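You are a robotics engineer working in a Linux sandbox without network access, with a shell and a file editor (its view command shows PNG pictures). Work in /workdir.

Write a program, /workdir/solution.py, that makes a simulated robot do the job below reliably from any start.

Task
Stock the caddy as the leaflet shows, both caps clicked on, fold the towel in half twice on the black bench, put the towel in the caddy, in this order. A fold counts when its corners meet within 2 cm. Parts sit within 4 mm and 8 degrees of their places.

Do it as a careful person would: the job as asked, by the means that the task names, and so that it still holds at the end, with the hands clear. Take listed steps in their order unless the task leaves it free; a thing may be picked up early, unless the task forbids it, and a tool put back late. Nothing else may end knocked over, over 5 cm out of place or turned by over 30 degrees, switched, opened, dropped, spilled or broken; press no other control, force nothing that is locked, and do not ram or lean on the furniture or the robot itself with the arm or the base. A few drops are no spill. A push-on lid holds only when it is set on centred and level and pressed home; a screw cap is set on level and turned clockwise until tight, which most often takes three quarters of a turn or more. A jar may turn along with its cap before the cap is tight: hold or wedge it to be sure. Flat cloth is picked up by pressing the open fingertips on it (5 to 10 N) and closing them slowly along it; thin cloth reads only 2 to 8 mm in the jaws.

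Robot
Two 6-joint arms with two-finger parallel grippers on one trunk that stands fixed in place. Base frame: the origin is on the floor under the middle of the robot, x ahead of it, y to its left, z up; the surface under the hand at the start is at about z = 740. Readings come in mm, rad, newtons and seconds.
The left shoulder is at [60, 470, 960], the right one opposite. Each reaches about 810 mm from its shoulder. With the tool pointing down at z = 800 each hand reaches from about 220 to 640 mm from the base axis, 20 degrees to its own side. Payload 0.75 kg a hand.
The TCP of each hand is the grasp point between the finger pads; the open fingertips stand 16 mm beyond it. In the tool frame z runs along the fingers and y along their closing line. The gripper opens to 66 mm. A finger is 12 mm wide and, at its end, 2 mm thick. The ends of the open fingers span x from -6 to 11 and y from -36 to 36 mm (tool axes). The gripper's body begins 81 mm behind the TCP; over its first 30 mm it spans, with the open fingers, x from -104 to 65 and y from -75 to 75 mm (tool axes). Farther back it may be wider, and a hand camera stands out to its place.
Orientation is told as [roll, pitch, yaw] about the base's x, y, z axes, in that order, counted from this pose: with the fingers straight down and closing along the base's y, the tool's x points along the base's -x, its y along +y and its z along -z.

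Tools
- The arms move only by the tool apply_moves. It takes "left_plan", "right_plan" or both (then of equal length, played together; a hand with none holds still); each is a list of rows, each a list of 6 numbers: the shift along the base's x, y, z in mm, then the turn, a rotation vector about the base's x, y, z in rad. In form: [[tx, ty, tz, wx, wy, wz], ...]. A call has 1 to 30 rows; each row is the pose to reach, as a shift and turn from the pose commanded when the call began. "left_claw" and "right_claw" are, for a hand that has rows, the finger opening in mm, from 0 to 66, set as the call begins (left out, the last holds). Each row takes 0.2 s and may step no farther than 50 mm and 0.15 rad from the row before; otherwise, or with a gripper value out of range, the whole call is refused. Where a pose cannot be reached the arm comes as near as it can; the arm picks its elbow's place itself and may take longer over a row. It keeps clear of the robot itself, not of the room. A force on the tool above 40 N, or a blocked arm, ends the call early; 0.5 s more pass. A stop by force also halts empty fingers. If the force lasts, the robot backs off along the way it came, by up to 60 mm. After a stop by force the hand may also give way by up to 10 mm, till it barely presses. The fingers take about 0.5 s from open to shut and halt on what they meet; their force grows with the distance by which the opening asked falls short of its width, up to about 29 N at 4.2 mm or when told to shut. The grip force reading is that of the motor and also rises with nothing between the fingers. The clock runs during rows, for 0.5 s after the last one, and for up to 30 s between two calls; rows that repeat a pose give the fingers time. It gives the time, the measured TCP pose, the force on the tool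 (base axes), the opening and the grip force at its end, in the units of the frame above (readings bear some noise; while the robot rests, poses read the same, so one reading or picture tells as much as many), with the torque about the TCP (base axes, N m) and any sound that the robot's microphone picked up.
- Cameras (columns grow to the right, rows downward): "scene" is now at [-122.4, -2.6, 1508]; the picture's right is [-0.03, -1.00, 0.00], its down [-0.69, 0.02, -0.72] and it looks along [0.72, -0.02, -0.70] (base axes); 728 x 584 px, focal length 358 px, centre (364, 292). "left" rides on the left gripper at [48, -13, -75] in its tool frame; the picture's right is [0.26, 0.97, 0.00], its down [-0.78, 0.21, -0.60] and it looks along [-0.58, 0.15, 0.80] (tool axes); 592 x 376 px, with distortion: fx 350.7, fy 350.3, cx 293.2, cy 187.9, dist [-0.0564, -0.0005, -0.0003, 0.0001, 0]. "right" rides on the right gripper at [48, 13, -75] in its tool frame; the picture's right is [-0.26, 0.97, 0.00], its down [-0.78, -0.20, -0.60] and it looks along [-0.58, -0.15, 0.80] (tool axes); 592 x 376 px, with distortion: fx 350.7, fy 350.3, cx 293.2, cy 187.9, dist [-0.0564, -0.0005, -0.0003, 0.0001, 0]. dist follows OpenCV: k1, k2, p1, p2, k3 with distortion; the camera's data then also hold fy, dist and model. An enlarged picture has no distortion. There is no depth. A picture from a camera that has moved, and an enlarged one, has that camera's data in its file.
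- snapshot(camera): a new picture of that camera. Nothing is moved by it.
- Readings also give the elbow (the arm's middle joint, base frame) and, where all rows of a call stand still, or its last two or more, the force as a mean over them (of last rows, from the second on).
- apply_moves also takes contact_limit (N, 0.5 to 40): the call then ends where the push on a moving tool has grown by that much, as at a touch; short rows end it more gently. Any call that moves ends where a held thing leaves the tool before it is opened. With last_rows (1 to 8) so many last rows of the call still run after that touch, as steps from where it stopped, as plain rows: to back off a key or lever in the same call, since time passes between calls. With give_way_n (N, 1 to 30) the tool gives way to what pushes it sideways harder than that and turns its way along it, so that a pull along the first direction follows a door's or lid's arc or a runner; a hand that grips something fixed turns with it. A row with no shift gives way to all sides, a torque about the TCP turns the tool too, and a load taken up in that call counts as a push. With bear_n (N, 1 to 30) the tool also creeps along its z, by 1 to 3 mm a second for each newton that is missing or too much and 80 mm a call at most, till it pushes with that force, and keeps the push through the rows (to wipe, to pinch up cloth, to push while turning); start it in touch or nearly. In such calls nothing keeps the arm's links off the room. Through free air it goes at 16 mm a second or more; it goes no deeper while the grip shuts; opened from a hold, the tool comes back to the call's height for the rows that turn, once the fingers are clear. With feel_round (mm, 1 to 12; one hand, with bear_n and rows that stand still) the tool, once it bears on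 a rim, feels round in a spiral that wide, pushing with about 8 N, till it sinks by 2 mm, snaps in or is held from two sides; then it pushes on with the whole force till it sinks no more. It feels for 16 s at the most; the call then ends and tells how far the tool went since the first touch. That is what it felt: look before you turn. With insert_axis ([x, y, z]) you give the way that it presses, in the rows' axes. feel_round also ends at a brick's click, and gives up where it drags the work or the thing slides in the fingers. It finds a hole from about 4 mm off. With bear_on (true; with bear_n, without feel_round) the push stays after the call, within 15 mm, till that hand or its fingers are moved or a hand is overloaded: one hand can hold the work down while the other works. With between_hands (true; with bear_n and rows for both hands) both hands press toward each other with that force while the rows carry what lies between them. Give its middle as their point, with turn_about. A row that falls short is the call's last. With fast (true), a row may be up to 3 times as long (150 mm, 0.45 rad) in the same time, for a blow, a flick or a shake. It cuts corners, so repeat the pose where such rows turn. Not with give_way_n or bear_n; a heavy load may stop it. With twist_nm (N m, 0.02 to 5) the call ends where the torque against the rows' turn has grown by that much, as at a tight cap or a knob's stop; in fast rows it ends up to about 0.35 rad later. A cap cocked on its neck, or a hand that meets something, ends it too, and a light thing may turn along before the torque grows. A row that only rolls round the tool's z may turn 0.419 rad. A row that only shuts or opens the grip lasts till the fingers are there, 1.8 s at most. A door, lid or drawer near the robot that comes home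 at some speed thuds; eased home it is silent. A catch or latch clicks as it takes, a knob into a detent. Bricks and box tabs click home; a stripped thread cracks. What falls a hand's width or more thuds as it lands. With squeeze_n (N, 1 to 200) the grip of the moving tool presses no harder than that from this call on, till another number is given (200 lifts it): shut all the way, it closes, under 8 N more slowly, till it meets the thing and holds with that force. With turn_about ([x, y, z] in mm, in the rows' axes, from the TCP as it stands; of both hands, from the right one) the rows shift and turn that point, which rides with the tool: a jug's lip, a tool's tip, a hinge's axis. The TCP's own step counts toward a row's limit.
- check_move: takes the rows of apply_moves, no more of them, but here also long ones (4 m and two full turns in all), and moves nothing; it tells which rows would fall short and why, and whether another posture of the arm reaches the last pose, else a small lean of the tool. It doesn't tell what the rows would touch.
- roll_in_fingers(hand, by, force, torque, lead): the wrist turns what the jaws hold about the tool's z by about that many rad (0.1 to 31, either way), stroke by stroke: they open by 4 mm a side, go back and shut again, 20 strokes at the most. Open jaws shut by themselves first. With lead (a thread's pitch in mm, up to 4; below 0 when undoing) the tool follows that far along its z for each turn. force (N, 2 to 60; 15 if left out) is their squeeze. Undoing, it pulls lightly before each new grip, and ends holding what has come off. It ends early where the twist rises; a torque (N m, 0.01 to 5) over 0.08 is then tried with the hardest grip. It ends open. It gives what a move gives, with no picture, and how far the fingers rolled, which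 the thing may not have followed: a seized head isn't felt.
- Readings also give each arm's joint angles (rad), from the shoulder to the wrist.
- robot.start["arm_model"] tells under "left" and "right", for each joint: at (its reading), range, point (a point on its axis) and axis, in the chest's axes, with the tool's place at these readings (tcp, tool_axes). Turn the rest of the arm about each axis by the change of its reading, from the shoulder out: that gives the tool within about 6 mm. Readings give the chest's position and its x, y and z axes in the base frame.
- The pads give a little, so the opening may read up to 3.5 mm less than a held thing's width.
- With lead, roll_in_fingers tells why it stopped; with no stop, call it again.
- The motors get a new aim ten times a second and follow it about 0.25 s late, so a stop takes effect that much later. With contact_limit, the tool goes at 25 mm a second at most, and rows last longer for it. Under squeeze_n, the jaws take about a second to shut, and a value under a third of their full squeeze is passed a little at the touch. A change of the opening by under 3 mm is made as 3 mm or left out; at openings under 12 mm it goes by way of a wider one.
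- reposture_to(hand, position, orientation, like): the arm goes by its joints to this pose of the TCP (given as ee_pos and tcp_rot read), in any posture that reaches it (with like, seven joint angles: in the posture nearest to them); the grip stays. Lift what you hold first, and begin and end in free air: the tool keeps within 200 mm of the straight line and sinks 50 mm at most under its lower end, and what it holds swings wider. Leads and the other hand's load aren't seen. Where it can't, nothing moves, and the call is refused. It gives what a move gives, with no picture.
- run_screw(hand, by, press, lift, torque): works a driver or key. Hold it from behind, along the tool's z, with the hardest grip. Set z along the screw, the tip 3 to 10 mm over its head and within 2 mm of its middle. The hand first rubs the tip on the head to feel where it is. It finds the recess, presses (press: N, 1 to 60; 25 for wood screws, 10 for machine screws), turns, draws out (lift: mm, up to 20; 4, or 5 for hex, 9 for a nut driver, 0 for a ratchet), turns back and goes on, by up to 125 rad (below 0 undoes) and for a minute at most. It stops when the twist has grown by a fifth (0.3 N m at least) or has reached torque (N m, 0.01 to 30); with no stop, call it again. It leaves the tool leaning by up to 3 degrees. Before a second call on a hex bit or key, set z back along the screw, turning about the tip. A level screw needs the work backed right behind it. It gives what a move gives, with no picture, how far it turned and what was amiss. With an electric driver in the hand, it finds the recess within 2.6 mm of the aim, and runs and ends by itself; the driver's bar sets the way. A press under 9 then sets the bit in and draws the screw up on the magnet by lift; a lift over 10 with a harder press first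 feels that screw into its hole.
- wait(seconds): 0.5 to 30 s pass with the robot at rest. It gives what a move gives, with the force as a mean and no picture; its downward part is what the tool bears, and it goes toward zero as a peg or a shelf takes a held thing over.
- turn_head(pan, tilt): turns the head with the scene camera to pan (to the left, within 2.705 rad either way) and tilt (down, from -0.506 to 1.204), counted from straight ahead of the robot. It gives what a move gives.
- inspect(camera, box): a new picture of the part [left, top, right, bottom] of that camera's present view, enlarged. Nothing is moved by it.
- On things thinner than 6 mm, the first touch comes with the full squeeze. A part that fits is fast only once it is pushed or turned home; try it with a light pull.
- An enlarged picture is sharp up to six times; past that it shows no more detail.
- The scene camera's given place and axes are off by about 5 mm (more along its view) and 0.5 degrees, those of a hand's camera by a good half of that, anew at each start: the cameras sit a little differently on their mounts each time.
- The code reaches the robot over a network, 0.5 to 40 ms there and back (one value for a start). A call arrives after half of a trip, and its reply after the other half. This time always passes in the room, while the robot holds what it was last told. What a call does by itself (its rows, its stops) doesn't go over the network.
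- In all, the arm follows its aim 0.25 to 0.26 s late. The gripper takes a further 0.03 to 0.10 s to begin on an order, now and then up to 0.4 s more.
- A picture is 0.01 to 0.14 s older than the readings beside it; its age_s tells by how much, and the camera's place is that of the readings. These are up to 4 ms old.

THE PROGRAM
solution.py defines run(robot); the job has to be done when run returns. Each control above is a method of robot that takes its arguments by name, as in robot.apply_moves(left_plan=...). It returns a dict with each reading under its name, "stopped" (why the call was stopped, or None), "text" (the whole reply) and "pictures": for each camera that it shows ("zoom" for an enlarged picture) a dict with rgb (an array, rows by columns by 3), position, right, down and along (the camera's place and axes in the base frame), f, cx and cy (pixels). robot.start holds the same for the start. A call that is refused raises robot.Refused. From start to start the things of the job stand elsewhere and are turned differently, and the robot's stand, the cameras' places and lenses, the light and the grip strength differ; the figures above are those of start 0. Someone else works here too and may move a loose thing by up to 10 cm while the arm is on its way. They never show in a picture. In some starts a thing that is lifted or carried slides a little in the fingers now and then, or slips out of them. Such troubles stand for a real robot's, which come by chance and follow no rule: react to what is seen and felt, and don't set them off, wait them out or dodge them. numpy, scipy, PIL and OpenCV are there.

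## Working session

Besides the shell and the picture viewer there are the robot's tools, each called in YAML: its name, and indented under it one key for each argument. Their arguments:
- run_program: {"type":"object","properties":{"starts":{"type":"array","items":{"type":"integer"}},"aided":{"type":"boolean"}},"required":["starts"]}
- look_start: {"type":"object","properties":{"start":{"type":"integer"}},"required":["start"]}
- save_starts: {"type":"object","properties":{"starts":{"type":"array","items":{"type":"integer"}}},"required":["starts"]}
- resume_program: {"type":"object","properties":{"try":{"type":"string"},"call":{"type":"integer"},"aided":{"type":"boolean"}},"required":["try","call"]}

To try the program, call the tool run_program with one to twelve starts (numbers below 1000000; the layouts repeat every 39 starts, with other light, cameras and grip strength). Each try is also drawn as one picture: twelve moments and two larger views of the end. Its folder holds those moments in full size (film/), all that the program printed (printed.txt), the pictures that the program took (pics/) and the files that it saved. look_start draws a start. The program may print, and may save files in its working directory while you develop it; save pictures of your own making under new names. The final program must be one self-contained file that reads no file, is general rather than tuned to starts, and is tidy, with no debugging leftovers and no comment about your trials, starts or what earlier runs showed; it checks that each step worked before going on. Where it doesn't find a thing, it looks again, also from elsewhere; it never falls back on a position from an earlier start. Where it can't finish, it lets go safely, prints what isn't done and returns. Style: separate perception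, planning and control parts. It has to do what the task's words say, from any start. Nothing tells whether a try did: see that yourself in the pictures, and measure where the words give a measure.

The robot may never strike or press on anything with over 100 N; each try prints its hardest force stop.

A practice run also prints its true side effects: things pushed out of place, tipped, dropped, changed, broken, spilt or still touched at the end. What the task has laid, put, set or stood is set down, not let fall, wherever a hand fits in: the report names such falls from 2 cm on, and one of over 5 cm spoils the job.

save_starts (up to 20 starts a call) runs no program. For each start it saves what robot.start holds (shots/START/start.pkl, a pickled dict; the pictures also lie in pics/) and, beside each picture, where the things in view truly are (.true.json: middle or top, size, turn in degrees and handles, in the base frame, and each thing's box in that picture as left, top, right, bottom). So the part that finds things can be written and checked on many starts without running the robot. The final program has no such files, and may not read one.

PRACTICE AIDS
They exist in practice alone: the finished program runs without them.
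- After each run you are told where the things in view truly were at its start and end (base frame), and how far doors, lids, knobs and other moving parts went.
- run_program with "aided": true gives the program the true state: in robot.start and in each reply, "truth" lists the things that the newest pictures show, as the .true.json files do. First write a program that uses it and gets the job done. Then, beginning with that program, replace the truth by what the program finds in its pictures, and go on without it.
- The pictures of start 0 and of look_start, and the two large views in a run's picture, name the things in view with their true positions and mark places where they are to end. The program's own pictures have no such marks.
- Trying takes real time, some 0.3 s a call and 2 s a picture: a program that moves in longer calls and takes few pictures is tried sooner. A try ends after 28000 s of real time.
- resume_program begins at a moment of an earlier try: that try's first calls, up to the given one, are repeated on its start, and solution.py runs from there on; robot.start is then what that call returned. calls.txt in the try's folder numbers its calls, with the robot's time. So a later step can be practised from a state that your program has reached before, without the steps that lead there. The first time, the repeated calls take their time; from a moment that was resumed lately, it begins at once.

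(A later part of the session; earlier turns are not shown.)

```bash
cd /workdir && cat src/r_cloth.py src/x_v.py src/x_j.py src/x_k.py
```

```text
TOWEL_LENGTH, TOWEL_WIDTH = 402.0, 297.0


class Pinch:
    """A way to take up cloth: the opening, the push, the fingers' tilt toward the cloth, how far in from
    the edge the inner finger stands, how far the hand goes inward as it shuts, and the least it then holds."""

    def __init__(self, opening, force, tilt, reach, sweep, least):
        self.opening, self.force, self.tilt = opening, force, tilt
        self.reach, self.sweep, self.least = reach, sweep, least


RIDGE_PINCH = Pinch(54, 9, 0.0, 0, 0, 1.5)
END_PINCH = Pinch(60, 12, 0.105, 46, 0, 5.5)
STACK_PINCH = Pinch(66, 12, 0.26, 54, 22, 9.0)
P = dict(inset=66, twist=3, back=3, side=8, arc=60, edge="short", at=55, release=14, tilt=0, drag=0, stroke=15, open=40, rise=0, late=50, low=30, high=65, end=30, pn=6)  # dev


class Folder:
    """Folds the towel and lays it in the tray."""

    def __init__(self, rig, eyes, hands, stocker):
        self.rig, self.eyes, self.hands, self.stocker = rig, eyes, hands, stocker

    def see(self, layers, base=BENCH):
        """The towel, as the scene camera sees it from close."""
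        outline = Towel(self.stocker.bench_view(), layers, base).outline
        self.view = self.eyes.scene(outline.min(0) - [45, 45, 30], outline.max(0) + [45, 45, 30])
        towel = Towel(self.view, layers, base)
        dev_towel(towel)  # dev
        return towel

    def guide(self, paths, speed, **options):
        """Lead the fingertips through waypoints."""
        self.rig.travel({arm: [(tips - fingertip(axes), axes) for tips, axes in path] for arm, path in paths.items()},
                        speed, **options)

    def hover(self, spots, opening):
        """Bring the open fingertips to rest just over spots on the towel."""
        targets = {arm: (tips + 13 * UP - fingertip(axes), axes) for arm, (tips, axes) in spots.items()}
        self.rig.travel({arm: [(position + 60 * UP, axes), (position, axes)] for arm, (position, axes) in targets.items()},
                        **{f"{arm.side}_claw": float(opening) for arm in spots})
        self.rig.settle(targets, 2.0, 2)

    def edge_by_hand(self, arm, edge, outward, layers):
        """A point of the towel's edge that the arm expects here, as its camera finds it."""
        found = Towel(self.eyes.hand(arm), layers).edge(edge, outward, span=24)
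        dev_log("edge", arm.side, found, "d", (found - edge) @ outward)  # dev
        return found

    def pinch(self, spots, way, inward=np.zeros(3)):
        """Press the fingertips on the spots below them and shut them slowly."""
        rig, arms = self.rig, list(spots)
        pressing = {"bear_n": way.force, "insert_axis": DOWN}
        rig.settle({arm: (tips + 10 * UP - fingertip(axes), axes) for arm, (tips, axes) in spots.items()}, 1.5, 3)
        self.guide({arm: [spot] for arm, spot in spots.items()}, 60)
        rig.stay(arms, 5, **pressing)
        dev_log("pressed", *[arm.pose()[0] + fingertip(axes) - tips for arm, (tips, axes) in spots.items()])  # dev
        rig.send({arm: [(arm.aim[0] + inward * way.sweep * row / 8, arm.aim[1]) for row in range(1, 9)] for arm in arms},
                 squeeze_n=6, **pressing, **{f"{arm.side}_claw": 0.0 for arm in arms})
        rig.claw(arms, 0, 2, squeeze_n=200, **pressing)
        grips = {arm: arm.pose()[0] + fingertip(axes) for arm, (_, axes) in spots.items()}
        self.guide({arm: [(grips[arm] + 25 * UP + 8 * inward, axes)] for arm, (_, axes) in spots.items()}, 60)
        dev_log("RES op", *[arm.opening for arm in arms])  # dev
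        if min(arm.opening for arm in arms) < way.least:
            self.guide({arm: [(grips[arm] + 8 * UP, axes)] for arm, (_, axes) in spots.items()}, 60)
            raise Failure("the fingers did not catch the towel")
        for arm in arms:
            rig.anchor(arm)

    def take_edge(self, arm, edge, outward, layers, way):
        """Pinch up all layers at a point of the edge, one finger on the bench; gives that point as the arm reads it."""
        yaw = heading(outward) + np.pi / 2
        yaw += np.pi * (np.cos(yaw - arm.chain.outward(edge)) < 0)
        tilt = turn(way.tilt * np.cross(UP, outward))

        def spot(edge):
            tips = at_height(edge - outward * (way.reach - way.opening / 2 * np.cos(way.tilt)),
                             BENCH + max(way.opening / 2 * np.sin(way.tilt), 4.5 * layers))
            return tips, arm.chain.leaning(tips, yaw, tilt)

        self.hover({arm: spot(edge)}, way.opening)
        edge = self.edge_by_hand(arm, edge, outward, layers)
        self.pinch({arm: spot(edge)}, way, -outward)
        return edge

    def release(self, arms, opening, outward, sweep, rise=0.0):
        """Open the fingers and stroke the pinched cloth flat with the inner one as they leave."""
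        self.rig.claw(arms, opening, 2)
        steps = [rise * UP] * (rise > 0) + [sweep * outward + rise * UP, sweep * outward + 60 * UP]
        self.rig.travel({arm: [(arm.pose()[0] + step, arm.pose()[1]) for step in steps] for arm in arms}, 110)
        self.hands.park(*arms)

    def fold_lengthwise(self, towel):
        """Lift the towel by its middle line with both hands, and lay it down doubled."""
        arms = list(self.rig.arms.values())
        front = min(towel.corner(-1, 1)[0], towel.corner(-1, -1)[0], self.stocker.caddy(-TRAY_HALF[0] * along(0))[0] - 8)
        crest = vec(max(370.0, front + 20), 125, BENCH + 12)
        edges, spots, paths = {}, {}, {}
        for arm in arms:
            side = SIDES[arm.side]
            edges[arm] = arm.offset(towel.edge((towel.corner(1, side) + towel.corner(-1, side)) / 2, side * towel.left))
            tips = at_height(edges[arm] - 16 * side * towel.left, towel.top + 1)
            spots[arm] = tips, arm.chain.leaning(tips, heading(-side * towel.left))
        self.hover(spots, RIDGE_PINCH.opening)
        for arm, (tips, axes) in spots.items():
            found = self.edge_by_hand(arm, edges[arm], SIDES[arm.side] * towel.left, 1)
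            spots[arm] = tips + (found - edges[arm]) * [1, 1, 0], axes
        self.pinch(spots, RIDGE_PINCH)
        for arm, (tips, axes) in spots.items():
            side = SIDES[arm.side]
            end = at_height(arm.offset(crest + [0, side * (TOWEL_LENGTH / 2 - 17), 0]), crest[2])
            paths[arm] = [(at_height(tips, 900), arm.chain.leaning(at_height(tips, 900), heading(-side * towel.left)))]
            for share in np.linspace(0, 1, 12):
                tips = end + [155 * (1 - share), 0, 145 * (1 - share) ** 1.25]
                paths[arm].append((tips, arm.chain.leaning(tips, -side * np.pi / 2, turn([0, -0.44 - 0.26 * share, 0]))))
        self.guide({arm: path[:2] for arm, path in paths.items()}, 120)
        self.guide({arm: path[2:] for arm, path in paths.items()}, 80)
        self.release(arms, 24, -along(0), 22)

    def fold_across(self, strip):
        """Carry the strip's left end over onto its right end."""
        arm, way = self.rig.left, END_PINCH
        left = unit(strip.corner(1, 1) - strip.corner(1, -1))
        ahead = np.cross(left, UP)
        moving, lying = (strip.edge(strip.corner(1, side) - P["inset"] * ahead, side * left) for side in (1, -1))
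        yaw = heading(ahead) + np.radians(P["twist"])
        tips = at_height(arm.offset(lying) + 20 * left, strip.top)
        landing = arm.chain.leaning(at_height(tips + 45 * left, BENCH + 30), yaw)
        self.hover({arm: (tips, arm.chain.leaning(tips, heading(ahead)))}, way.opening)
        goal = self.edge_by_hand(arm, arm.offset(lying), -left, 2)
        self.guide({arm: [(tips + 70 * UP, arm.chain.leaning(tips + 70 * UP, heading(ahead)))]}, 200)
        self.take_edge(arm, arm.offset(moving), left, 2, way)
        moved = Towel(self.eyes.around(lying, 110, 10), 2).edge(lying, -left, 20) - lying
        b0 = dev_corners()[1]  # dev
        position, axes = arm.pose()
        start, end = position + fingertip(axes), at_height(goal + moved + (way.reach + P["back"]) * left + P["side"] * ahead, BENCH + P["low"])
        swing = turn_of(landing @ axes.T)
        path = [(at_height(start + share * (end - start),
                           np.interp(share, [0, 0.15, 0.6, 1], [start[2], BENCH + P["arc"], BENCH + P["arc"], BENCH + P["late"]])),
                 turn(share * swing) @ axes) for share in np.linspace(0.05, 1, 20)]
        self.guide({arm: path}, 100)
        self.eyes.hand(arm); dev_log("PICL", self.rig.calls); b1 = dev_corners()[1]  # dev
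        self.guide({arm: [(end, landing)]}, 60)
        err = arm.pose()[0] + fingertip(landing) - end  # dev
        self.release([arm], 44, -left, 30)
        self.eyes.around(lying, 110, 10); dev_log("RES slide", (b1 - b0)[1], (dev_corners()[1] - b1)[1], "err", err[:2].round())  # dev

    def swivel(self, stack, angle):
        """Press on the folded towel and turn it where it lies."""
        arm, pressing = self.rig.left, {"bear_n": P["pn"], "insert_axis": DOWN}
        tips = at_height(arm.offset(stack.middle), stack.top)
        axes = tool_axes(arm.chain.outward(tips) - angle / 2)
        self.hover({arm: (tips, axes)}, 60)
        self.guide({arm: [(tips, axes)]}, 60)
        self.rig.stay([arm], 5, **pressing)
        for _ in range(2):
            position, axes = arm.aim
            self.rig.send({arm: [(position, turn(share * angle / 2 * UP) @ axes) for share in np.linspace(0, 1, 17)[1:]]}, **pressing)
        self.rig.move(arm, arm.pose()[0] + 40 * UP)
        self.hands.park(arm)

    def stow(self, stack):
        """Take the folded towel by its closed end and draw it over the rim into the tray."""
        arm, way, tray = self.stocker.arm, STACK_PINCH, self.stocker.caddy_by_arm()
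        outward, drawn = -stack.left, -tray.axes[:, 1]
        edge = stack.edge((stack.corner(1, -1) + stack.corner(-1, -1)) / 2 + (P["at"] - 75) * stack.ahead, outward)
        self.take_edge(arm, arm.offset(edge), outward, 4, way)
        position, axes = arm.pose()
        start = position + fingertip(axes)
        laying = turn(np.radians(P["tilt"]) * np.cross(UP, drawn)) @ tool_axes(heading(tray.axes[:, 0]))
        last = TRAY_HALF[1] - P["end"]
        path = [(at_height(start + 40 * outward, BENCH + 45), axes)] + [
            (at_height(tray.origin + far * drawn + (P["at"] - 75) * tray.axes[:, 0], BENCH + height), laying)
            for far, height in ((-170, P["high"]), (-30, P["high"]), (last - 20, 36), (last, TRAY_FLOOR + P["release"]))]
        self.guide({arm: path[:3]}, 110)
        dev_zoom(self.rig, [tray.origin + [150, 300, 0], tray.origin - [150, 130, -150]]); dev_log("PICH", self.rig.calls)  # dev
        self.guide({arm: path[3:]}, 80)
        self.release([arm], P["open"], drawn, P["stroke"], P["rise"])
F=[dict(arc=70,late=55),dict(arc=90,late=70),dict(arc=110,late=55),dict(arc=70,late=70,low=38)]
B=dict(at=75,release=26,side=4,twist=0,inset=80,back=-3,low=30)
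R={'STACK.reach':60,'STACK.force':16}
S=[R,{**R,'tilt':-15},{**R,'STACK.tilt':.4},{**R,'STACK.sweep':28},{**R,'high':50},{**R,'at':62},{'tilt':-15},{'STACK.tilt':.42},{'STACK.tilt':.42,'tilt':-15},{'STACK.sweep':30},{'STACK.reach':64,'STACK.force':12},{**R,'high':90}]
VARS=[{**B,**F[i%4],**s} for i,s in enumerate(S)]
def rep2(tag,out):
    H=dev_corners(); R=np.array([np.cross(UP,out),out,UP]); R[0]*=-1
    dev_log('RES',tag,dev_spread(H),((H-H[1])@R.T)[[0,2,3],:2].round())
def job(rig,st,fo,t):
    fo.swivel(t,np.pi); t=fo.see(4); rep2('TW',-along(np.pi/2)); dev_log('PICW',rig.calls)
    fo.stow(t); t=fo.see(4,744); rep2('T',-along(np.pi/2)); dev_log('PIC3',rig.calls)
CL=[0]
def clear2(rig):
    L=rig.left; k=0
    rig.call('snapshot',camera='scene')
    for t in sorted([t for t in TRUTH if 'size' in t and 'centre' in t and t['name'] in NAMES.values()],key=lambda t:-t['size'][2]):
        c=np.array(t['centre'])
        if 270<c[0]<570 and c[1]<385:
            r=tool_axes(0); g=at_height(c,740+max(22,t['size'][2]-15)); h=vec(330+65*(CL[0]%4),500+65*(CL[0]//4),g[2]+1); k+=1; CL[0]+=1
            rig.follow({L:[(g+90*UP,r),(g,r)]},left_claw=66,speed=240); rig.claw([L],0,2)
            rig.follow({L:[(g+75*UP,r),(h+75*UP,r),(h,r)]},speed=240); rig.claw([L],66,1); rig.move(L,h+80*UP,speed=240)
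    return k
def setup(robot):
    rig=Rig(robot); eyes=Eyes(rig); hands=Hands(rig,eyes); st=Stocker(rig,eyes,hands); fo=Folder(rig,eyes,hands,st)
    for a in rig.arms.values(): rig.anchor(a)
    for _ in range(4):
        if not clear2(rig): break
    st.survey(); t=fo.see(1); C=dev_corners(); d=at_height(C.mean(0)-np.mean([t.corner(a,b) for a in(1,-1) for b in(1,-1)],0),0)
    for a in rig.arms.values(): a.offset.learn(t.middle,t.middle+d)
    T=truth('caddy','top')
    if T: st.arm.offset.learn(st.caddy.origin,at_height(T[0]['top'],740))
    return rig,st,fo,t
def report(tag):
    H=dev_corners(); dev_log('RES',tag,dev_spread(H),(H-H[1])[[0,2,3],:2].round())
def run(robot):
  try:
    v=variant(len(VARS),'k'); dev_log('VARIANT',v); P.update(VARS[v]); dev_log('RES',*[x for k,x in VARS[v].items() if k not in B or B[k]!=x])
    for k,x in VARS[v].items():
        if '.' in k: setattr(globals()[k.split('.')[0]+'_PINCH'],k.split('.')[1],x)
    END_PINCH.least=STACK_PINCH.least=1.5
    rig,st,fo,t=setup(robot)
    fo.fold_lengthwise(t); t=fo.see(2); D=dev_corners(); dev_log('RES F1',(D[3]-D[0])[:2],(D[2]-D[1])[:2])
    fo.fold_across(t); t=fo.see(4); report('F2'); dev_log('PIC2',rig.calls)
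    job(rig,st,fo,t)
  except Exception:
    import traceback; dev_log('RES ERR',traceback.format_exc()[-300:])
```

```bash
cd /workdir && cat src/a_geom.py src/b_view.py src/d_hand.py src/e_things.py src/f_eyes.py
```

```text
"""Stocks the clean-up caddy, folds the towel twice and lays it in the caddy.

Lengths are in mm, angles in rad, places in the robot's base frame.
The file has four parts: geometry, perception, planning and control.
"""
import copy

import cv2
import numpy as np
from scipy.spatial.transform import Rotation

# ======================================================================
# Geometry
# ======================================================================

UP = np.array([0.0, 0.0, 1.0])
TOOL_DOWN = np.diag([-1.0, 1.0, -1.0])
SIDES = {"left": 1.0, "right": -1.0}


class Failure(Exception):
    """A step cannot be done."""


def vec(*values):
    return np.array(values, float)


def norm(v):
    return float(np.linalg.norm(v))


def unit(v):
    return np.asarray(v, float) / max(norm(v), 1e-9)


def turn(w):
    """Rotation matrix of a rotation vector."""
    return cv2.Rodrigues(np.asarray(w, float))[0]


def turn_of(matrix):
    """Rotation vector of a rotation matrix."""
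    return Rotation.from_matrix(matrix).as_rotvec()


def turn_between(a, b):
    """The smallest rotation that takes direction a to direction b."""
    axis = np.cross(unit(a), unit(b))
    return turn(unit(axis) * np.arctan2(norm(axis), unit(a) @ unit(b)))


def heading(v):
    return float(np.arctan2(v[1], v[0]))


def along(angle):
    return vec(np.cos(angle), np.sin(angle), 0.0)


def wrap(angle):
    return (angle + np.pi) % (2 * np.pi) - np.pi


def at_height(point, z):
    return vec(point[0], point[1], z)


def tool_axes(yaw, lean=0.0, roll=0.0):
    """Tool orientation: the fingers lean toward the heading yaw and close across it."""
    return turn([0, 0, yaw]) @ turn([0, -lean, 0]) @ turn([roll, 0, 0]) @ TOOL_DOWN


# ======================================================================
# Perception
# ======================================================================

class View:
    """A picture together with its camera."""

    def __init__(self, picture, balance=(1.0, 1.0, 1.0)):
        self.eye = np.array(picture["position"], float)
        self.axes = turn(turn_of(np.array([picture["right"], picture["down"], picture["along"]], float).T))
        self.focal = vec(picture["f"], picture.get("fy", picture["f"]))
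        self.centre = vec(picture["cx"], picture["cy"])
        self.bend = np.array(picture.get("dist", [0.0, 0.0]), float)[:2]
        self.size = np.array(picture["rgb"].shape[1::-1])
        self.rgb = cv2.GaussianBlur(picture["rgb"].astype(np.float32) * np.float32(balance), (0, 0), 0.8)
        self.tones = np.sqrt(self.rgb + 4)
        self.hue, self.saturation, self.value = cv2.split(cv2.cvtColor(self.rgb, cv2.COLOR_RGB2HSV))
        self.hidden = np.zeros(self.hue.shape, np.float32)

    def swell(self, flat):
        square = np.minimum((flat ** 2).sum(-1, keepdims=True), 2.5)
        return 1 + self.bend[0] * square + self.bend[1] * square ** 2

    def project(self, points):
        local = (np.asarray(points, float) - self.eye) @ self.axes
        flat = local[..., :2] / np.maximum(local[..., 2:], 1.0)
        return flat * self.swell(flat) * self.focal + self.centre

    def rays(self, pixels):
        flat = bent = (np.asarray(pixels, float) - self.centre) / self.focal
        for _ in range(4):
            flat = bent / self.swell(flat)
        return np.concatenate([flat, np.ones_like(flat[..., :1])], -1) @ self.axes.T

    def at_level(self, pixels, z):
        """Where the rays through these pixels meet a level plane."""
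        rays = self.rays(pixels)
        return self.eye + rays * (z - self.eye[2]) / np.minimum(rays[..., 2:], -1e-3)

    def scale(self, point):
        """Pixels to a mm at this point."""
        return self.focal[0] / max((point - self.eye) @ self.axes[:, 2], 20.0)

    def shows(self, pixels, margin=3):
        return ((pixels > margin) & (pixels < self.size - margin)).all(-1)

    @staticmethod
    def sample(image, pixels):
        grid = (pixels - 0.5).astype(np.float32).reshape(len(pixels), -1, 2)
        values = cv2.remap(image, grid, None, cv2.INTER_LINEAR, borderMode=cv2.BORDER_REPLICATE)
        return values.reshape(pixels.shape[:-1] + image.shape[2:])

    def tint(self, low, high, least_saturation, least_value=22.0):
        """From 0 to 1, how well each pixel's hue lies between low and high degrees."""
        away = np.abs((self.hue - (low + high) / 2 + 180) % 360 - 180) - (high - low) / 2
        return (np.clip(0.5 - away / 4, 0, 1) * np.clip(0.5 + (self.saturation - least_saturation) / 0.1, 0, 1)
                * np.clip(0.5 + (self.value - least_value) / 10, 0, 1))


def finger_corners(opening, side):
    """A finger's outline in the tool frame, as the hand camera sees it: outer edge, tip, inner edge."""
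    corners = np.array([[15.4, 17.8, -20.0], [8.5, 0.5, 16.3], [-1.5, 0.15, 15.3], [-20.8, 5.7, -35.0]])
    return (corners + [0, opening / 2, 0]) * [1, side, 1]


def finger_edges(opening):
    runs = []
    for side in (-1, 1):
        corners = finger_corners(opening, side)[::side]
        runs += [edge_line(a, b, min(2.6, norm(b - a) / 7))[1:-1] for a, b in zip(corners, corners[1:])]
    return np.vstack(runs)


def find_mount(view, tool, opening):
    """Where the fingers appear in the tool frame: the error of the hand camera's given place."""
    edges, darkness = finger_edges(opening), -2 * np.log(view.value + 10)
    rough, contrast = search_pose(view, edges, tool, (8, 8, 10), 1.3, darkness)
    pose, agreeing, seen = fit_pose(view, lambda eye: edges, rough, vec(48, 0, -75), (5, 4, 3, 3),
                                    [0.005] * 3 + [3.0] * 3, darkness)
    return tool.inverse() @ pose if contrast > 0.6 and agreeing > 0.6 * seen else None


def hide_fingers(view, tool, opening):
    for side in (-1, 1):
        outer, near, far, inner = finger_corners(opening, side)
        wedge = [outer, near, far, inner, inner + [0, 0, -12], inner + [5, 60 * side, -12], outer + [6, 45 * side, 0]]
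        pixels = np.int32(view.project(tool(wedge)))
        cv2.fillPoly(view.hidden, [pixels], 1.0)
        cv2.polylines(view.hidden, [pixels], True, 1.0, 9)


def grey_balance(picture):
    """Gains that take out a camera's colour cast."""
    view = View(picture)
    greys = view.rgb[(view.saturation < 0.22) & (view.value > 35) & (view.value < 160)]
    if len(greys) < 500:
        return np.ones(3)
    grey = np.median(greys, 0)
    return np.clip(grey.mean() / grey, 0.88, 1.12)


BENCH = 740.0
TOWEL_THICKNESS = 6.0


class Kind:
    """A kind of part: its shape and colour, its width in the jaws, the fingertips' height on it,
    and the gap to leave under it when it is let go."""

    def __init__(self, name, solid, tint, width, tips, gap):
        self.name, self.solid, self.tint = name, solid, tint
        self.width, self.tips, self.gap = width, tips, gap

    def likeness(self, view):
        if self.tint:
            return view.tint(*self.tint)
        return 2.2 * np.log(view.rgb.min(2) + 5)

    def mask(self, view):
        if self.tint:
            return view.tint(*self.tint) > 0.5
        return (view.saturation < 0.2) & (view.value > max(110.0, 1.5 * np.percentile(view.value, 30)))


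TAPE = Solid([rounded(26.5, 0, 19, 0, 0)], core=17.8)
BRUSH = Kind("brush", Solid([rounded(15.9, 38.2, 56, 5, 5), rounded(22, 16.4, 30.4, 0.3, 4.8)]), (20, 40, 0.28), 31, 36, 2.5)
RED_TAPE = Kind("red tape", TAPE, (-20, 22, 0.3), 53, 6, 3.5)
BLUE_TAPE = Kind("blue tape", TAPE, (205, 250, 0.3), 53, 6, 3.5)
BAG_ROLL = Kind("bag roll", Solid([rounded(15.7, 0, 60, 0, 0)], core=7.9), (64, 152, 0.22), 31, 32, 2.5)
CAP = Kind("cap", Solid([rounded(19, 0, 16.2, 0, 3.6)]), None, 37, 5.5, 6)


class Sighting:
    """A fitted pose, with how well the picture bears it out."""

    def __init__(self, kind, pose, contrast, agreeing, seen):
        self.kind, self.pose, self.contrast, self.seen = kind, pose, contrast, seen
        self.by_scene = True
        self.share = agreeing / max(seen, 1)
        self.quality = self.share * min(contrast, 1.0)
        self.sure = seen > 20 and (self.share > 0.6 and contrast > 0.45 or self.share > 0.72 and contrast > 0.15)

    @property
    def foot(self):
        return self.pose.origin

    @property
    def on_bench(self):
        return self.foot[2] < BENCH + 3


def fit_part(view, kind, guess, spans, slack):
    """Look for a part around a guess; slack is for its tilt, its place and its height."""
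    solid, likeness, (tilt, aside, height) = kind.solid, kind.likeness(view), slack
    found = []
    for rough in (guess, search_pose(view, solid.edges(guess.inverse()(view.eye)), guess, spans, 2.0, likeness)[0]):
        widths = np.geomspace(max(5.0, 3.2 * view.scale(rough(solid.middle))), 3, 5).tolist() + [3]
        pose, agreeing, seen = fit_pose(view, solid.edges, rough, solid.middle, widths,
                                        [tilt] * 3 + [aside, aside, height], likeness)
        contrast = contrasts(view, solid.edges(pose.inverse()(view.eye)), pose, np.zeros((1, 3)), likeness, 1.5)[0]
        found.append(Sighting(kind, pose, float(contrast), agreeing, seen))
    return max(found, key=lambda sighting: (sighting.sure, sighting.share + 0.15 * sighting.contrast))


def hide_part(view, kind, pose):
    for hull in kind.solid.hulls(pose.inverse()(view.eye)):
        pixels = np.int32(view.project(pose(hull)))
        cv2.fillPoly(view.hidden, [pixels], 1.0)
        cv2.polylines(view.hidden, [pixels], True, 1.0, 11)


def patches(view, mask, z, least, most):
    """Middles, at this height, of a mask's patches that measure between these areas."""
    mask = cv2.morphologyEx(np.uint8(mask & (view.hidden == 0)), cv2.MORPH_OPEN, np.ones((3, 3), np.uint8))
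    _, _, stats, centres = cv2.connectedComponentsWithStats(mask)
    middles = view.at_level(centres[1:] + 0.5, z)
    return [middle for middle, area in zip(middles, stats[1:, cv2.CC_STAT_AREA])
            if least < area / view.scale(middle) ** 2 < most]


def find_parts(view, kind, ground):
    """Standing parts of one kind, the best seen first; ground(point) is the height there, or None."""
    solid, found = kind.solid, []
    size = 2 * solid.radius * max(solid.height, solid.radius)
    for middle in patches(view, kind.mask(view), BENCH + 0.6 * solid.height, 0.12 * size, 4 * size):
        level = ground(middle)
        if level is not None:
            guess = Pose(at_height(view.at_level(view.project(middle), level + 0.6 * solid.height), level))
            sighting = fit_part(view, kind, guess, (26, 26, 0), (0.01, 8, 0.3))
            if sighting.share > 0.4 and sighting.contrast > 0.25:
                found.append(sighting)
    found.sort(key=lambda sighting: -sighting.quality)
    return [a for i, a in enumerate(found) if all(norm(a.foot - b.foot) > 2 * solid.radius - 8 for b in found[:i])]


def largest_outline(mask):
    """The pixels round a mask's largest patch, or None."""
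    mask = cv2.morphologyEx(np.uint8(mask), cv2.MORPH_OPEN, np.ones((3, 3), np.uint8))
    contours = cv2.findContours(mask, cv2.RETR_EXTERNAL, cv2.CHAIN_APPROX_NONE)[0]
    best = max(contours, key=cv2.contourArea, default=None)
    return None if best is None or cv2.contourArea(best) < 400 else best[:, 0] + 0.5


def enclosing_box(points):
    """Middle, lengthwise direction, length and width of the smallest level box round these points."""
    a, b, c, _ = np.c_[cv2.boxPoints(cv2.minAreaRect(np.float32(points[:, :2]))), np.zeros(4)]
    short, long = sorted([b - a, c - b], key=norm)
    return at_height((a + c) / 2, BENCH), unit(long), norm(long), norm(short)


# The caddy's frame has its origin on the bench under the middle of the tray, and x toward the pegs.
RIM, TRAY_FLOOR = 30.0, 4.0
TRAY_HALF = vec(117, 100)
WELL, THICK_PEG, THIN_PEG = vec(162.4, 72, RIM), vec(162.4, -4, RIM), vec(162.4, -74.6, RIM)
STUD = Solid([[(3.6, 0), (3.6, 7), (2.6, 8)]])
PEGS = [(Solid([[(15, 0), (15, 38.5), (13.5, 40)]]), THICK_PEG), (STUD, at_height(THICK_PEG, 70)),
        (Solid([[(5.7, 0), (5.7, 60.5), (4.7, 61.5)]]), THIN_PEG), (STUD, at_height(THIN_PEG, 91.5))]
RIM_LINES = [((-125, -105.9), (116, -105.9)), ((125, -108), (200.5, -108)), ((200.5, -108), (200.5, 108)),
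             ((200.5, 108), (125, 108)), ((116, 105.9), (-125, 105.9)), ((-125, 105.9), (-125, -105.9)),
             ((122.1, -100), (122.1, 100))]
RIM_EDGES = np.vstack([edge_line((*a, RIM), (*b, RIM), 3.5)[1:-1] for a, b in RIM_LINES] + [edge_ring(WELL, 23.5, 40)])


class Seat:
    """A part's place in the caddy; top is the height of the rim or stud that it goes over."""

    def __init__(self, name, kind, place, height, top):
        self.name, self.kind, self.foot, self.top = name, kind, at_height(place, height), top


LEAFLET = [Seat("the brush in the well", BRUSH, WELL, 12, RIM),
           Seat("the red tape on the thick peg", RED_TAPE, THICK_PEG, 30, 78),
           Seat("the blue tape on the thick peg", BLUE_TAPE, THICK_PEG, 49, 78),
           Seat("the bag roll on the thin peg", BAG_ROLL, THIN_PEG, 30, 99.5),
           Seat("a cap on the thin peg", CAP, THIN_PEG, 91.5, 99.5),
           Seat("a cap on the thick peg", CAP, THICK_PEG, 70, 78)]


def caddy_edges(eye, filled):
    """The caddy's edges that are seen from the eye, past its pegs and the parts on the filled seats."""
    runs = [RIM_EDGES] + [solid.edges(eye - foot)[::1 if solid.height > 20 else 3] + np.r_[foot, 0, 0, 0]
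                          for solid, foot in PEGS]
    owners = np.repeat(np.arange(-1, len(PEGS)), [len(run) for run in runs])
    edges = np.vstack(runs)
    hidden = np.zeros(len(edges), bool)
    for i, (solid, foot) in enumerate(PEGS + [(seat.kind.solid, seat.foot) for seat in filled]):
        under = (edges[:, 2] < foot[2] + solid.height - 0.5) & (owners != i)
        hidden[under] |= solid.covers(edges[under, :3] - foot, eye - foot, solid.hulls(eye - foot))
    return edges[~hidden]


def fit_caddy(view, filled, guess, pivot, span, slack):
    """Look for the caddy within span of a guess; slack is for its tilt, its turn, its place and its height."""
    edges = caddy_edges(guess.inverse()(view.eye), filled)
    edges = edges[view.shows(view.project(guess(edges[:, :3])), -60)]
    if len(edges) < 20:
        return Sighting(None, guess, 0.0, 0, 0)
    rough, contrast = search_pose(view, edges[::2], guess, (span, span, 0), 2.0, view.tones / 0.7)
    width = max(6.0, 4 * view.scale(guess(pivot)))
    tilt, yaw, aside, height = slack
    pose, agreeing, seen = fit_pose(view, lambda eye: caddy_edges(eye, filled), rough, pivot,
                                    np.geomspace(width, 3, 6).tolist() + [2.5],
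                                    [tilt, tilt, yaw, aside, aside, height], caddy_tint(view))
    return Sighting(None, pose, contrast, agreeing, seen)


def refit_caddy(view, filled, guess):
    """Find the caddy in a view whose camera may be turned by some degrees."""
    slack = (0.06, 0.06, 12, 8)
    poses = [fit_caddy(view, filled, guess.turned(turn(yaw * UP), view.eye), THICK_PEG, 36, slack).pose
             for yaw in np.linspace(-0.12, 0.12, 9)]
    return max((fit_caddy(view, filled, pose, THICK_PEG, 4, slack) for pose in poses), key=lambda found: found.share)


def caddy_tint(view):
    return view.tint(165, 203, 0.25)


def guess_caddy(view):
    """The caddy's rough pose, both ways round."""
    outline = largest_outline(caddy_tint(view) > 0.5)
    if outline is None:
        return []
    count = max(1, int(9 * view.scale(view.at_level(outline.mean(0), BENCH))))
    body = np.zeros(view.hue.shape, np.uint8)
    cv2.fillPoly(body, [np.int32(outline)], 1)
    outline = largest_outline(cv2.morphologyEx(body, cv2.MORPH_OPEN, np.ones((2 * count + 1,) * 2, np.uint8)))
    if outline is None:
        return []
    middle, lengthwise, _, _ = enclosing_box(view.at_level(outline, BENCH + 0.8 * RIM))
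    return [Pose(middle - 38 * way, turn(heading(way) * UP)) for way in (lengthwise, -lengthwise)]


def towel_tint(view):
    return view.tint(39, 60, 0.45)


def hide_towel(view):
    view.hidden[cv2.dilate(np.uint8(towel_tint(view) > 0.5), np.ones((9, 9), np.uint8)) > 0] = 1.0


class Towel:
    """The outline of the towel, lying so many layers thick."""

    def __init__(self, view, layers=1, base=BENCH):
        pixels = largest_outline(towel_tint(view) > 0.5)
        if pixels is None:
            raise Failure("the towel is not to be seen")
        self.top = base + layers * TOWEL_THICKNESS
        outline = view.at_level(pixels, self.top)
        outward = np.cross(np.roll(outline, -6, 0) - np.roll(outline, 6, 0), UP)
        outward *= np.sign(((outline - outline.mean(0)) * outward).sum())
        facing = ((view.eye - outline) * outward).sum(1) > 0
        outline[facing] = view.at_level(pixels[facing], base + 1.5)
        self.outline = outline * [1, 1, 0] + self.top * UP
        self.sighted = in_plain_sight(view, pixels)
        self.polygon = np.float32(self.outline[:, :2])
        self.area = cv2.contourArea(self.polygon)
        middle, lengthwise, self.length, self.width = enclosing_box(self.outline)
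        self.middle = at_height(middle, self.top)
        self.left = max([lengthwise, -lengthwise, np.cross(UP, lengthwise), np.cross(lengthwise, UP)], key=lambda v: v[1])
        self.ahead = np.cross(self.left, UP)

    def corner(self, ahead, left):
        """The corner that lies farthest that way; each sign is 1 or -1."""
        return self.outline[np.argmax(self.outline @ (ahead * self.ahead + left * self.left))]

    def depth(self, point):
        """How far inside the outline a point lies; below 0 outside."""
        return cv2.pointPolygonTest(self.polygon, (float(point[0]), float(point[1])), True)

    def edge(self, point, way, half_width=10.0, span=40.0):
        """Where the line that runs this way through a point near the edge crosses it."""
        offsets = self.outline - point
        near = self.sighted & (np.abs(offsets @ np.cross(UP, way)) < half_width) & (np.abs(offsets @ way) < span)
        if near.sum() < 4:
            raise Failure("the towel's edge is not where it should be")
        return at_height(point + np.median(offsets[near] @ way) * way, self.top)


class Eyes:
    """The three cameras, with their colour casts and the hand cameras' mounting errors taken out."""

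    def __init__(self, rig):
        self.rig = rig
        pictures = {name: rig.readings.get("pictures", {}).get(name) or self.picture(name) for name in ("scene", *SIDES)}
        self.balance = {name: grey_balance(picture) for name, picture in pictures.items()}
        self.whole = View(pictures["scene"])
        self.mounts = {}

    def picture(self, camera):
        return self.rig.call("snapshot", camera=camera)["pictures"][camera]

    def scene(self, low, high):
        """The scene camera's view of the box between two corners, enlarged."""
        corners = [(x, y, z) for x in (low[0], high[0]) for y in (low[1], high[1]) for z in (low[2], high[2])]
        pixels = self.whole.project(corners)
        first = np.clip(pixels.min(0), 0, self.whole.size - 40)
        last = np.clip(pixels.max(0), first + 40, self.whole.size)
        picture = self.rig.call("inspect", camera="scene", box=[int(v) for v in (*first, *last)])["pictures"]["zoom"]
        return View(picture, self.balance["scene"])

    def around(self, point, half, height=60.0):
        return self.scene(point - [half, half, 0], point + [half, half, height])

    def hand(self, arm, skew=np.eye(3)):
        """A hand camera's view, the fingers blanked; skew is how the hand is turned from its reading."""
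        view = View(self.picture(arm.side), self.balance[arm.side])
        position, rotation = arm.pose()
        read, view.tool = Pose(position, rotation), Pose(position, skew @ rotation)
        if self.mounts.get(arm) is None:
            self.mounts[arm] = find_mount(view, read, arm.opening)
            dev_log("mount", arm.side, self.mounts[arm] and self.mounts[arm].origin)  # dev
        fix = view.tool @ (self.mounts[arm] or Pose(np.zeros(3))).inverse() @ read.inverse()
        view.eye, view.axes = fix(view.eye), fix.axes @ view.axes
        hide_fingers(view, view.tool, arm.opening)
        return view


class Offset:
    """How far an arm's readings lie from the scene camera's, learned where both have seen a part."""

    def __init__(self):
        self.places, self.shifts = [], []

    def learn(self, seen, read):
        if norm(read - seen) < 45:
            self.places.append(seen)
            self.shifts.append(read - seen)

    def __call__(self, point):
        """A point of the scene camera's, as the arm reads it."""
        if not self.places:
            return point
        shifts = np.array(self.shifts)
        usual = np.linalg.norm(shifts - np.median(shifts, 0), axis=1) < 16
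        if not usual.any():
            return point
        places = np.vstack([np.array(self.places)[usual], point])
        kinship = 100 + 64 * np.exp(-np.square(places[:, None] - places).sum(2) / (2 * 350.0 ** 2))
        return point + kinship[-1, :-1] @ np.linalg.solve(kinship[:-1, :-1] + 2 * np.eye(usual.sum()), shifts[usual])
```

```bash
cd /workdir && cat src/dev.py src/k_kin.py src/p_ctl.py src/x_p.py mk2.sh dev/res.sh dev/pm.sh
```

```text
import json, pickle, time, os
_LOG = None
TRUTH = []
def dev_log(*a):
    global _LOG
    if _LOG is None: _LOG = open('log.txt', 'w')
    def f(x):
        if isinstance(x, (np.ndarray, float, np.floating)): return np.round(x, 1 if np.abs(x).max(initial=0) > 20 else 2).tolist()
        if isinstance(x, (list, tuple)): return [f(y) for y in x]
        return x
    print(*[f(x) for x in a], file=_LOG, flush=True)
def dev_call(rig, control, arguments, reply):
    rig.calls += 1
    if 'truth' in reply: TRUTH[:] = reply['truth']
    if 'left_ee_pos' in reply:
        extra = [l for l in reply['text'].split('\n') if not l.startswith(('left_', 'right_', 'chest', 'head', 'time', 'left j', 'right j', 'stops so'))]
        opts = {k: v for k, v in arguments.items() if not k.endswith('plan') and k not in ('like', 'position', 'orientation')}
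        hs = [h for h in SIDES if h + '_plan' in arguments or arguments.get('hand') == h]
        dev_log(' #', rig.calls, reply['time_s'], control[:5], *[x for h in hs for x in (h[0].upper(), reply[h + '_ee_pos'], 'F', reply[h + '_force'], 'op', reply[h + '_opening'])], opts or '', extra or '')
    for name, pic in reply.get('pictures', {}).items():
        os.makedirs('p', exist_ok=True)
        cv2.imwrite(f'p/{rig.calls:03d}_{name}.png', pic['rgb'][:, :, ::-1])
        d = {k: np.asarray(v).tolist() for k, v in pic.items() if k != 'rgb'}
        d['readings'] = {k: v for k, v in rig.readings.items() if k.startswith(('left_', 'right_'))}
        d['camera'] = arguments.get('camera'); d['truth'] = reply.get('truth')
        json.dump(d, open(f'p/{rig.calls:03d}_{name}.json', 'w'))
def truth(name, key=None): return [t for t in TRUTH if t['name'] == name and (key is None or key in t)]
def variant(n, tag):
    for i in range(999):
        try: os.makedirs(f'/tmp/var_{tag}/{i}'); return i % n
        except FileExistsError: pass
def dev_zoom(rig, pts):
    c = rig.robot.start['pictures'].get('scene') or rig.call('snapshot', camera='scene')['pictures']['scene']
    d = np.array(pts, float) - c['position']; z = d @ c['along']
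    u = np.stack([c['cx'] + c['f'] * (d @ c['right']) / z, c['cy'] + c['f'] * (d @ c['down']) / z], -1)
    rig.call('inspect', camera='scene', box=[int(x) for x in (*np.maximum(u.min(0), 0), *np.minimum(u.max(0), (728, 584)))])

NAMES={'brush':'round brush','red tape':'red tape roll','blue tape':'blue tape roll','bag roll':'waste bag roll','cap':'peg cap'}
def dev_near(kind,p):
    T=truth(NAMES[kind.name],'centre')
    if not T: return None,None
    t=min(T,key=lambda t:norm((np.array(t['centre'])-p)[:2])); return at_height(t['centre'],t['centre'][2]-t['size'][2]/2),t['tilt']
def dev_part(tag,arm,s,guess):
    f,tilt=dev_near(s.kind,s.foot)
    dev_log(tag,s.kind.name,s.foot,'d',s.foot-guess,'q',s.share,s.contrast,s.seen,'tilt',round(np.degrees(s.pose.tilt),1),*(('ERR',s.foot-f,tilt) if f is not None else ()))
def dev_held(arm,view,s):
    p=view.tool.inverse()@s.pose
    dev_log('held',s.kind.name,p.origin,'d',p.origin-arm.held.pose.origin,'dax',np.degrees(p.axes[:,2]-arm.held.pose.axes[:,2]),'q',s.share,s.contrast,s.seen,'true',*dev_near(s.kind,s.foot))
def dev_caddy(tag,s,guess=None):
    if s is None: return
    t=truth('caddy','top')
    dev_log(tag,s.foot,'yaw',round(np.degrees(heading(s.pose.axes[:,0])),1),'tilt',round(np.degrees(s.pose.tilt),1),'q',s.share,s.contrast,s.seen,*(('d',s.pose(THICK_PEG)-guess(THICK_PEG)) if guess else ()),*(('true',t[0]['top'],t[0]['yaw']) if t else ()))
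def dev_true(seat):
    t=truth('caddy','top')
    if not t: return
    P=Pose(at_height(t[0]['top'],740),turn(np.radians(t[0]['yaw']+90)*UP)); f,tilt=dev_near(seat.kind,P(seat.foot))
    if f is not None: dev_log('true miss',P.inverse()(f)-seat.foot,tilt)
def dev_leaflet(rig):
    dev_zoom(rig,[[700,-100,740],[700,-600,740],[850,-100,1020],[850,-600,1020]]); dev_log('LEAFLET',rig.calls)
def dev_corners():
    t=truth('towel'); return np.array(t[0]['own_corners']) if t else None
def dev_spread(C): return round(max(norm((a-b)[:2]) for a in C for b in C))
def dev_towel(t):
    dev_log('towel',t.middle,t.length,t.width,round(t.area/402/297,2),'corners',*[t.corner(a,b)[:2] for a,b in((-1,1),(-1,-1),(1,-1),(1,1))],'true',dev_corners())
def dev_hang(rig,arm,c):
    dev_zoom(rig,[c+[-120,170,0],c+[-120,-170,0],c+[200,170,300],c+[200,-170,300]])
    C=dev_corners()
    if C is not None: dev_log('hang',arm.opening,(C-arm.pose()[0]).round())
# ======================================================================
# Planning
# ======================================================================

class Chain:
    """Kinematics of one arm, and how its soft joints trail their aim."""

    MOVING = [0, 1, 3, 4, 5, 6]

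    def __init__(self, start, side):
        model = start["arm_model"][side]
        origin, axes = np.array(start["chest position"]), np.array(start["chest axes"])
        self.home = np.array(model["at"])[self.MOVING]
        self.limits = np.array(model["range"])[self.MOVING]
        self.points = np.array(model["point"])[self.MOVING] @ axes + origin
        self.axes = [unit(a) for a in np.array(model["axis"])[self.MOVING] @ axes]
        self.tcp = np.array(model["tcp"]) @ axes + origin
        self.tool = turn(turn_of((np.array(model["tool_axes"]) @ axes).T))
        self.shoulder = self.points[1]
        self.hand_length = norm(self.tcp - self.points[4])
        self.length = norm(self.points[2] - self.shoulder) + norm(self.points[4] - self.points[2])

    def stretch(self, position, rotation):
        """How far the wrist is from the shoulder at this pose, as a share of the arm's length."""
        return norm(position - self.hand_length * rotation[:, 2] - self.shoulder) / self.length

    def least_lean(self, point):
        """How far the tool has to lean away from the shoulder to reach a point with ease."""
        leans, offset = np.arange(-0.3, 1.2, 0.02), point - self.shoulder
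        wrist = np.hypot(norm(offset[:2]) - self.hand_length * np.sin(leans), offset[2] + self.hand_length * np.cos(leans))
        return min(leans[wrist < 0.95 * self.length], default=np.inf)

    def leaning(self, tips, yaw, tilt=np.eye(3)):
        """Tool axes at this yaw and tilt that lean no more than it takes to get the fingertips to a point."""
        choices = [tilt @ tool_axes(yaw, lean) for lean in np.arange(0, 1.0, 0.02)]
        return min(choices, key=lambda axes: max(0.955, self.stretch(tips - fingertip(axes), axes)))

    def outward(self, point):
        return heading(point - self.shoulder)

    def forward(self, joints):
        """TCP, tool axes and Jacobian at these joint angles."""
        rot, shift, points, axes = np.eye(3), np.zeros(3), [], []
        for point, axis, angle in zip(self.points, self.axes, joints - self.home):
            points.append(rot @ point + shift)
            axes.append(rot @ axis)
            step = turn(axis * angle)
            shift = shift + rot @ (point - step @ point)
            rot = rot @ step
        tcp, axes = rot @ self.tcp + shift, np.array(axes)
        return tcp, rot @ self.tool, np.vstack([np.cross(axes, tcp - np.array(points)).T, axes.T])

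    def inverse(self, position, rotation, joints):
        """Joint angles for a pose, found from a nearby posture."""
        joints = np.array(joints, float)
        outward = position - self.hand_length * rotation[:, 2] - self.shoulder
        position = position - outward * max(0.0, 1 - 0.992 * self.length / norm(outward))
        for _ in range(25):
            tcp, axes, jacobian = self.forward(joints)
            error = np.r_[position - tcp, 200 * turn_of(rotation @ axes.T)]
            if np.abs(error).max() < 0.03:
                break
            jacobian[3:] *= 200
            step = np.linalg.solve(jacobian.T @ jacobian + 25 * np.eye(6), jacobian.T @ error)
            joints = np.clip(joints + step * min(1.0, 0.4 / np.abs(step).max()), *self.limits.T)
        return joints

    def trailing(self, position):
        """Per joint: its sag under gravity, and half the width of its friction band."""
        radius = norm((position - self.shoulder)[:2])
        sag = vec(0, 1.5 + 0.036 * radius, 9.5, 0, 1.5, 0)
        band = vec(4.5, 0.5 + 0.024 * radius, 8.5, 2.5, 2.0, 4.0)
        return sag / 1000, band / 1000


# ======================================================================
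# Control
# ======================================================================

class Arm:
    """One arm's state: what it reads and what it was told."""

    def __init__(self, rig, side):
        self.rig, self.side = rig, side
        self.chain = Chain(rig.readings, side)
        self.aim = None
        self.aim_known = False
        self.offset = Offset()
        self.held = None
        self.sinking = []

    def read(self, name):
        return self.rig.readings[f"{self.side}_{name}"]

    @property
    def opening(self):
        return self.read("opening")

    def pose(self):
        rotation = Rotation.from_euler("xyz", self.read("tcp_rot")).as_matrix() @ TOOL_DOWN
        return np.array(self.read("ee_pos"), float), rotation

    def joints(self):
        return self.chain.inverse(*self.pose(), np.array(self.read("joint angles"))[Chain.MOVING])

    def guess_aim(self, pushing=0.0):
        """Reckon the commanded pose anew, after the robot changed it by itself."""
        position = self.pose()[0]
        joints = self.joints() - self.chain.trailing(position)[0]
        position, rotation, _ = self.chain.forward(joints)
        self.aim, self.aim_known = (position - pushing * UP, rotation), False

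    def aims_for(self, poses, push=1.0):
        """Commands that bring the tool through these poses despite sag and, by the share push, friction."""
        joints = self.joints()
        sag, band = self.chain.trailing(self.pose()[0])
        lag = joints - self.chain.inverse(*self.aim, joints)
        drag = np.clip((sag - lag) / band, -1, 1)
        rest = lag - (sag - band * drag)
        aims = []
        for position, rotation in poses:
            target = self.chain.inverse(position, rotation, joints)
            drag = np.clip(drag + (target - joints) / 0.003, -1, 1)
            if self.aim_known:
                rest = rest * np.exp(-np.abs(target - joints) / 0.05)
            sag, band = self.chain.trailing(position)
            aims.append(self.chain.forward(target - (sag - push * band * drag) - rest)[:2])
            joints = target
        return aims


class Rig:
    """The robot's controls, in absolute poses."""

    def __init__(self, robot):
        self.robot, self.readings = robot, robot.start
        self.calls = 0  # dev
        self.arms = {side: Arm(self, side) for side in SIDES}
        self.left, self.right = self.arms["left"], self.arms["right"]
        for arm in self.arms.values():
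            arm.guess_aim()

    def call(self, control, **arguments):
        reply = getattr(self.robot, control)(**arguments)
        if "left_ee_pos" in reply:
            self.readings = reply
        dev_call(self, control, arguments, reply)  # dev
        return reply

    def anchor(self, arm):
        """Make the commanded pose known again. The hand must be in free air."""
        if arm.aim_known:
            return
        position, rotation = arm.aim
        angles = Rotation.from_matrix(rotation @ TOOL_DOWN).as_euler("xyz")
        try:
            reply = self.call("reposture_to", hand=arm.side, position=position.tolist(),
                              orientation=angles.tolist(), like=arm.read("joint angles"))
            arm.aim_known = not reply["stopped"]
        except self.robot.Refused:
            pass

    def can_reach(self, arm, poses):
        rows = [np.r_[position - arm.aim[0], turn_of(rotation @ arm.aim[1].T)].tolist() for position, rotation in poses]
        reply = self.call("check_move", **{f"{arm.side}_plan": rows})
        dev_log("check", reply["text"][:200])  # dev
        return "fall short" not in reply["text"]

    def send(self, aims, **options):
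        """Play commanded poses, a list for each arm, in calls of 30 rows at the most."""
        count = len(next(iter(aims.values())))
        for first in range(0, count, 30):
            plans = {}
            for arm, poses in aims.items():
                plans[f"{arm.side}_plan"] = [
                    np.r_[position - arm.aim[0], turn_of(rotation @ arm.aim[1].T)].tolist()
                    for position, rotation in poses[first:first + 30]]
            reply = self.call("apply_moves", **plans, **options)
            for arm, poses in aims.items():
                arm.aim = poses[min(first + 30, count) - 1]
                if reply["stopped"]:
                    arm.aim, arm.aim_known = arm.pose(), False
                elif "bear_n" in options or f"{arm.side} hand out of reach" in reply["text"]:
                    arm.guess_aim(options.get("bear_n", 0.0))
            if reply["stopped"] or not all(arm.aim is poses[min(first + 30, count) - 1] for arm, poses in aims.items()):
                break
        return reply

    def follow(self, paths, speed=150.0, **options):
        """Move one or both tools through waypoints, starting and ending gently."""
        routes = {arm: [arm.pose()] + list(path) for arm, path in paths.items()}
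        lengths = np.max([[max(norm(b[0] - a[0]), 270 * norm(turn_of(b[1] @ a[1].T)), 1e-3)
                           for a, b in zip(route, route[1:])] for route in routes.values()], axis=0)
        marks = np.r_[0, np.cumsum(lengths)]
        stations, done = [], 0.0
        while done < marks[-1]:
            done = min(marks[-1], done + min(0.2 * speed, 8 + done, 4 + 0.5 * (marks[-1] - done)))
            stations.append(done)
        aims = {}
        for arm, route in routes.items():
            poses = []
            for station in stations:
                i = min(np.searchsorted(marks, station) - 1, len(lengths) - 1)
                share, (p, r), (q, s) = (station - marks[i]) / lengths[i], route[i], route[i + 1]
                poses.append((p + share * (q - p), turn(share * turn_of(s @ r.T)) @ r))
            aims[arm] = arm.aims_for(poses)
        return self.send(split_long_steps(aims), **options)

    def travel(self, paths, speed=240.0, **options):
        """Follow waypoints through free air."""
        reply = self.follow(paths, speed, **options)
        if reply["stopped"]:
            raise Failure(f"a move was cut short ({reply['stopped']})")

    def move(self, arm, position, rotation=None, **options):
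        rotation = arm.pose()[1] if rotation is None else rotation
        return self.follow({arm: [(position, rotation)]}, **options)

    def settle(self, targets, within=1.5, tries=4):
        """Nudge the tools till their readings are at the targets; tells the error left."""
        for attempt in range(tries + 1):
            errors = {arm: max(norm(p - arm.pose()[0]), 100 * norm(turn_of(r @ arm.pose()[1].T)))
                      for arm, (p, r) in targets.items()}
            astray = {arm: [targets[arm]] for arm in targets if errors[arm] > within}
            if not astray or attempt == tries:
                break
            self.travel(astray)
        dev_log("settled", attempt, list(errors.values()))  # dev
        return max(errors.values())

    def relax(self, arm):
        """Take the push off the joints, so that the tool creeps no farther."""
        self.send(split_long_steps({arm: arm.aims_for([arm.pose()], push=0.0)}))

    def stay(self, arms, rows=1, **options):
        return self.send({arm: [arm.aim] * rows for arm in arms}, **options)

    def claw(self, arms, opening, rows=1, **options):
        return self.stay(arms, rows, **{f"{arm.side}_claw": float(opening) for arm in arms}, **options)


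def split_long_steps(aims):
    """Put in rows wherever a step between commanded poses is too long for one row."""
    result = {arm: [] for arm in aims}
    last = {arm: arm.aim for arm in aims}
    for row in zip(*aims.values()):
        steps = {arm: (p - last[arm][0], turn_of(r @ last[arm][1].T)) for arm, (p, r) in zip(aims, row)}
        count = 1 + int(max(max(norm(shift) / 48, norm(w) / 0.14) for shift, w in steps.values()))
        for arm, (shift, w) in steps.items():
            p, r = last[arm]
            result[arm] += [(p + shift * k / count, turn(w * k / count) @ r) for k in range(1, count + 1)]
            last[arm] = result[arm][-1]
    return result


def run(robot):
  try:
    rig=Rig(robot); eyes=Eyes(rig); hands=Hands(rig,eyes); st=Stocker(rig,eyes,hands)
    for a in rig.arms.values(): rig.anchor(a)
    st.survey(); dev_leaflet(rig)
    for a in rig.arms.values():
        p=st.towel.middle+st.towel.left*SIDES[a.side]*90-st.towel.ahead*60+130*UP
        rig.travel({a:[(p,tool_axes(a.chain.outward(p)*.5,max(0,a.chain.least_lean(p)+.1)))]}); eyes.hand(a); hands.park(a)
    fails=0
    for seat in LEAFLET:
        for k in range(9):
            if seat in st.filled or fails>5: break
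            try: st.advance(seat)
            except Failure as e:
                fails+=1; dev_log('RES FAIL',rig.calls,seat.kind.name[:3],str(e)[:70]); dev_zoom(rig,[[200,550,740],[200,-550,740],[800,550,800],[800,-550,800]])
                for a in rig.arms.values():
                    if a.held: st.put_aside(a)
                    if a.opening<15: rig.claw([a],50)
    st.survey(); dev_log('RES done',len(st.filled),rig.readings['time_s'],st.towel.length,st.towel.width)
  except Exception:
    import traceback; dev_log('RES ERR',traceback.format_exc()[-700:])
#!/bin/bash
cd /workdir; f=""; for a in "$@"; do f="$f src/$a.py"; done; cat $f > solution.py; python3 -m py_compile solution.py; rm -rf /tmp/var_*; date
#!/bin/bash
# usage: res.sh runprefix [pattern]
cd /workdir/runs; for d in ${1}_*; do echo "$(grep -h VARIANT $d/log.txt | awk '{printf "%02d",$2}') $d $(grep -hE "^(${2:-RES})" $d/log.txt | sed 's/RES//; s/\.0\b//g; s/, /,/g' | tr '\n' '|')"; done | sort
#!/bin/bash
# dev/pm.sh RUN TAG out [cols width] : montage of zooms logged with TAG, ordered by variant
cd /workdir
for d in runs/$1_*; do v=$(grep -m1 VARIANT $d/log.txt | awk '{printf "%02d",$2}'); for n in $(grep "^$2" $d/log.txt | awk '{printf "%03d\n",$2}'); do echo $v $(ls $d/p/${n}_*.png); done; done | sort -s -k1,1 | cut -d' ' -f2 > tmp/l
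python3 dev/mont.py ${4:-4} ${5:-400} $(cat tmp/l); cp tmp/m.png tmp/$3.png
```

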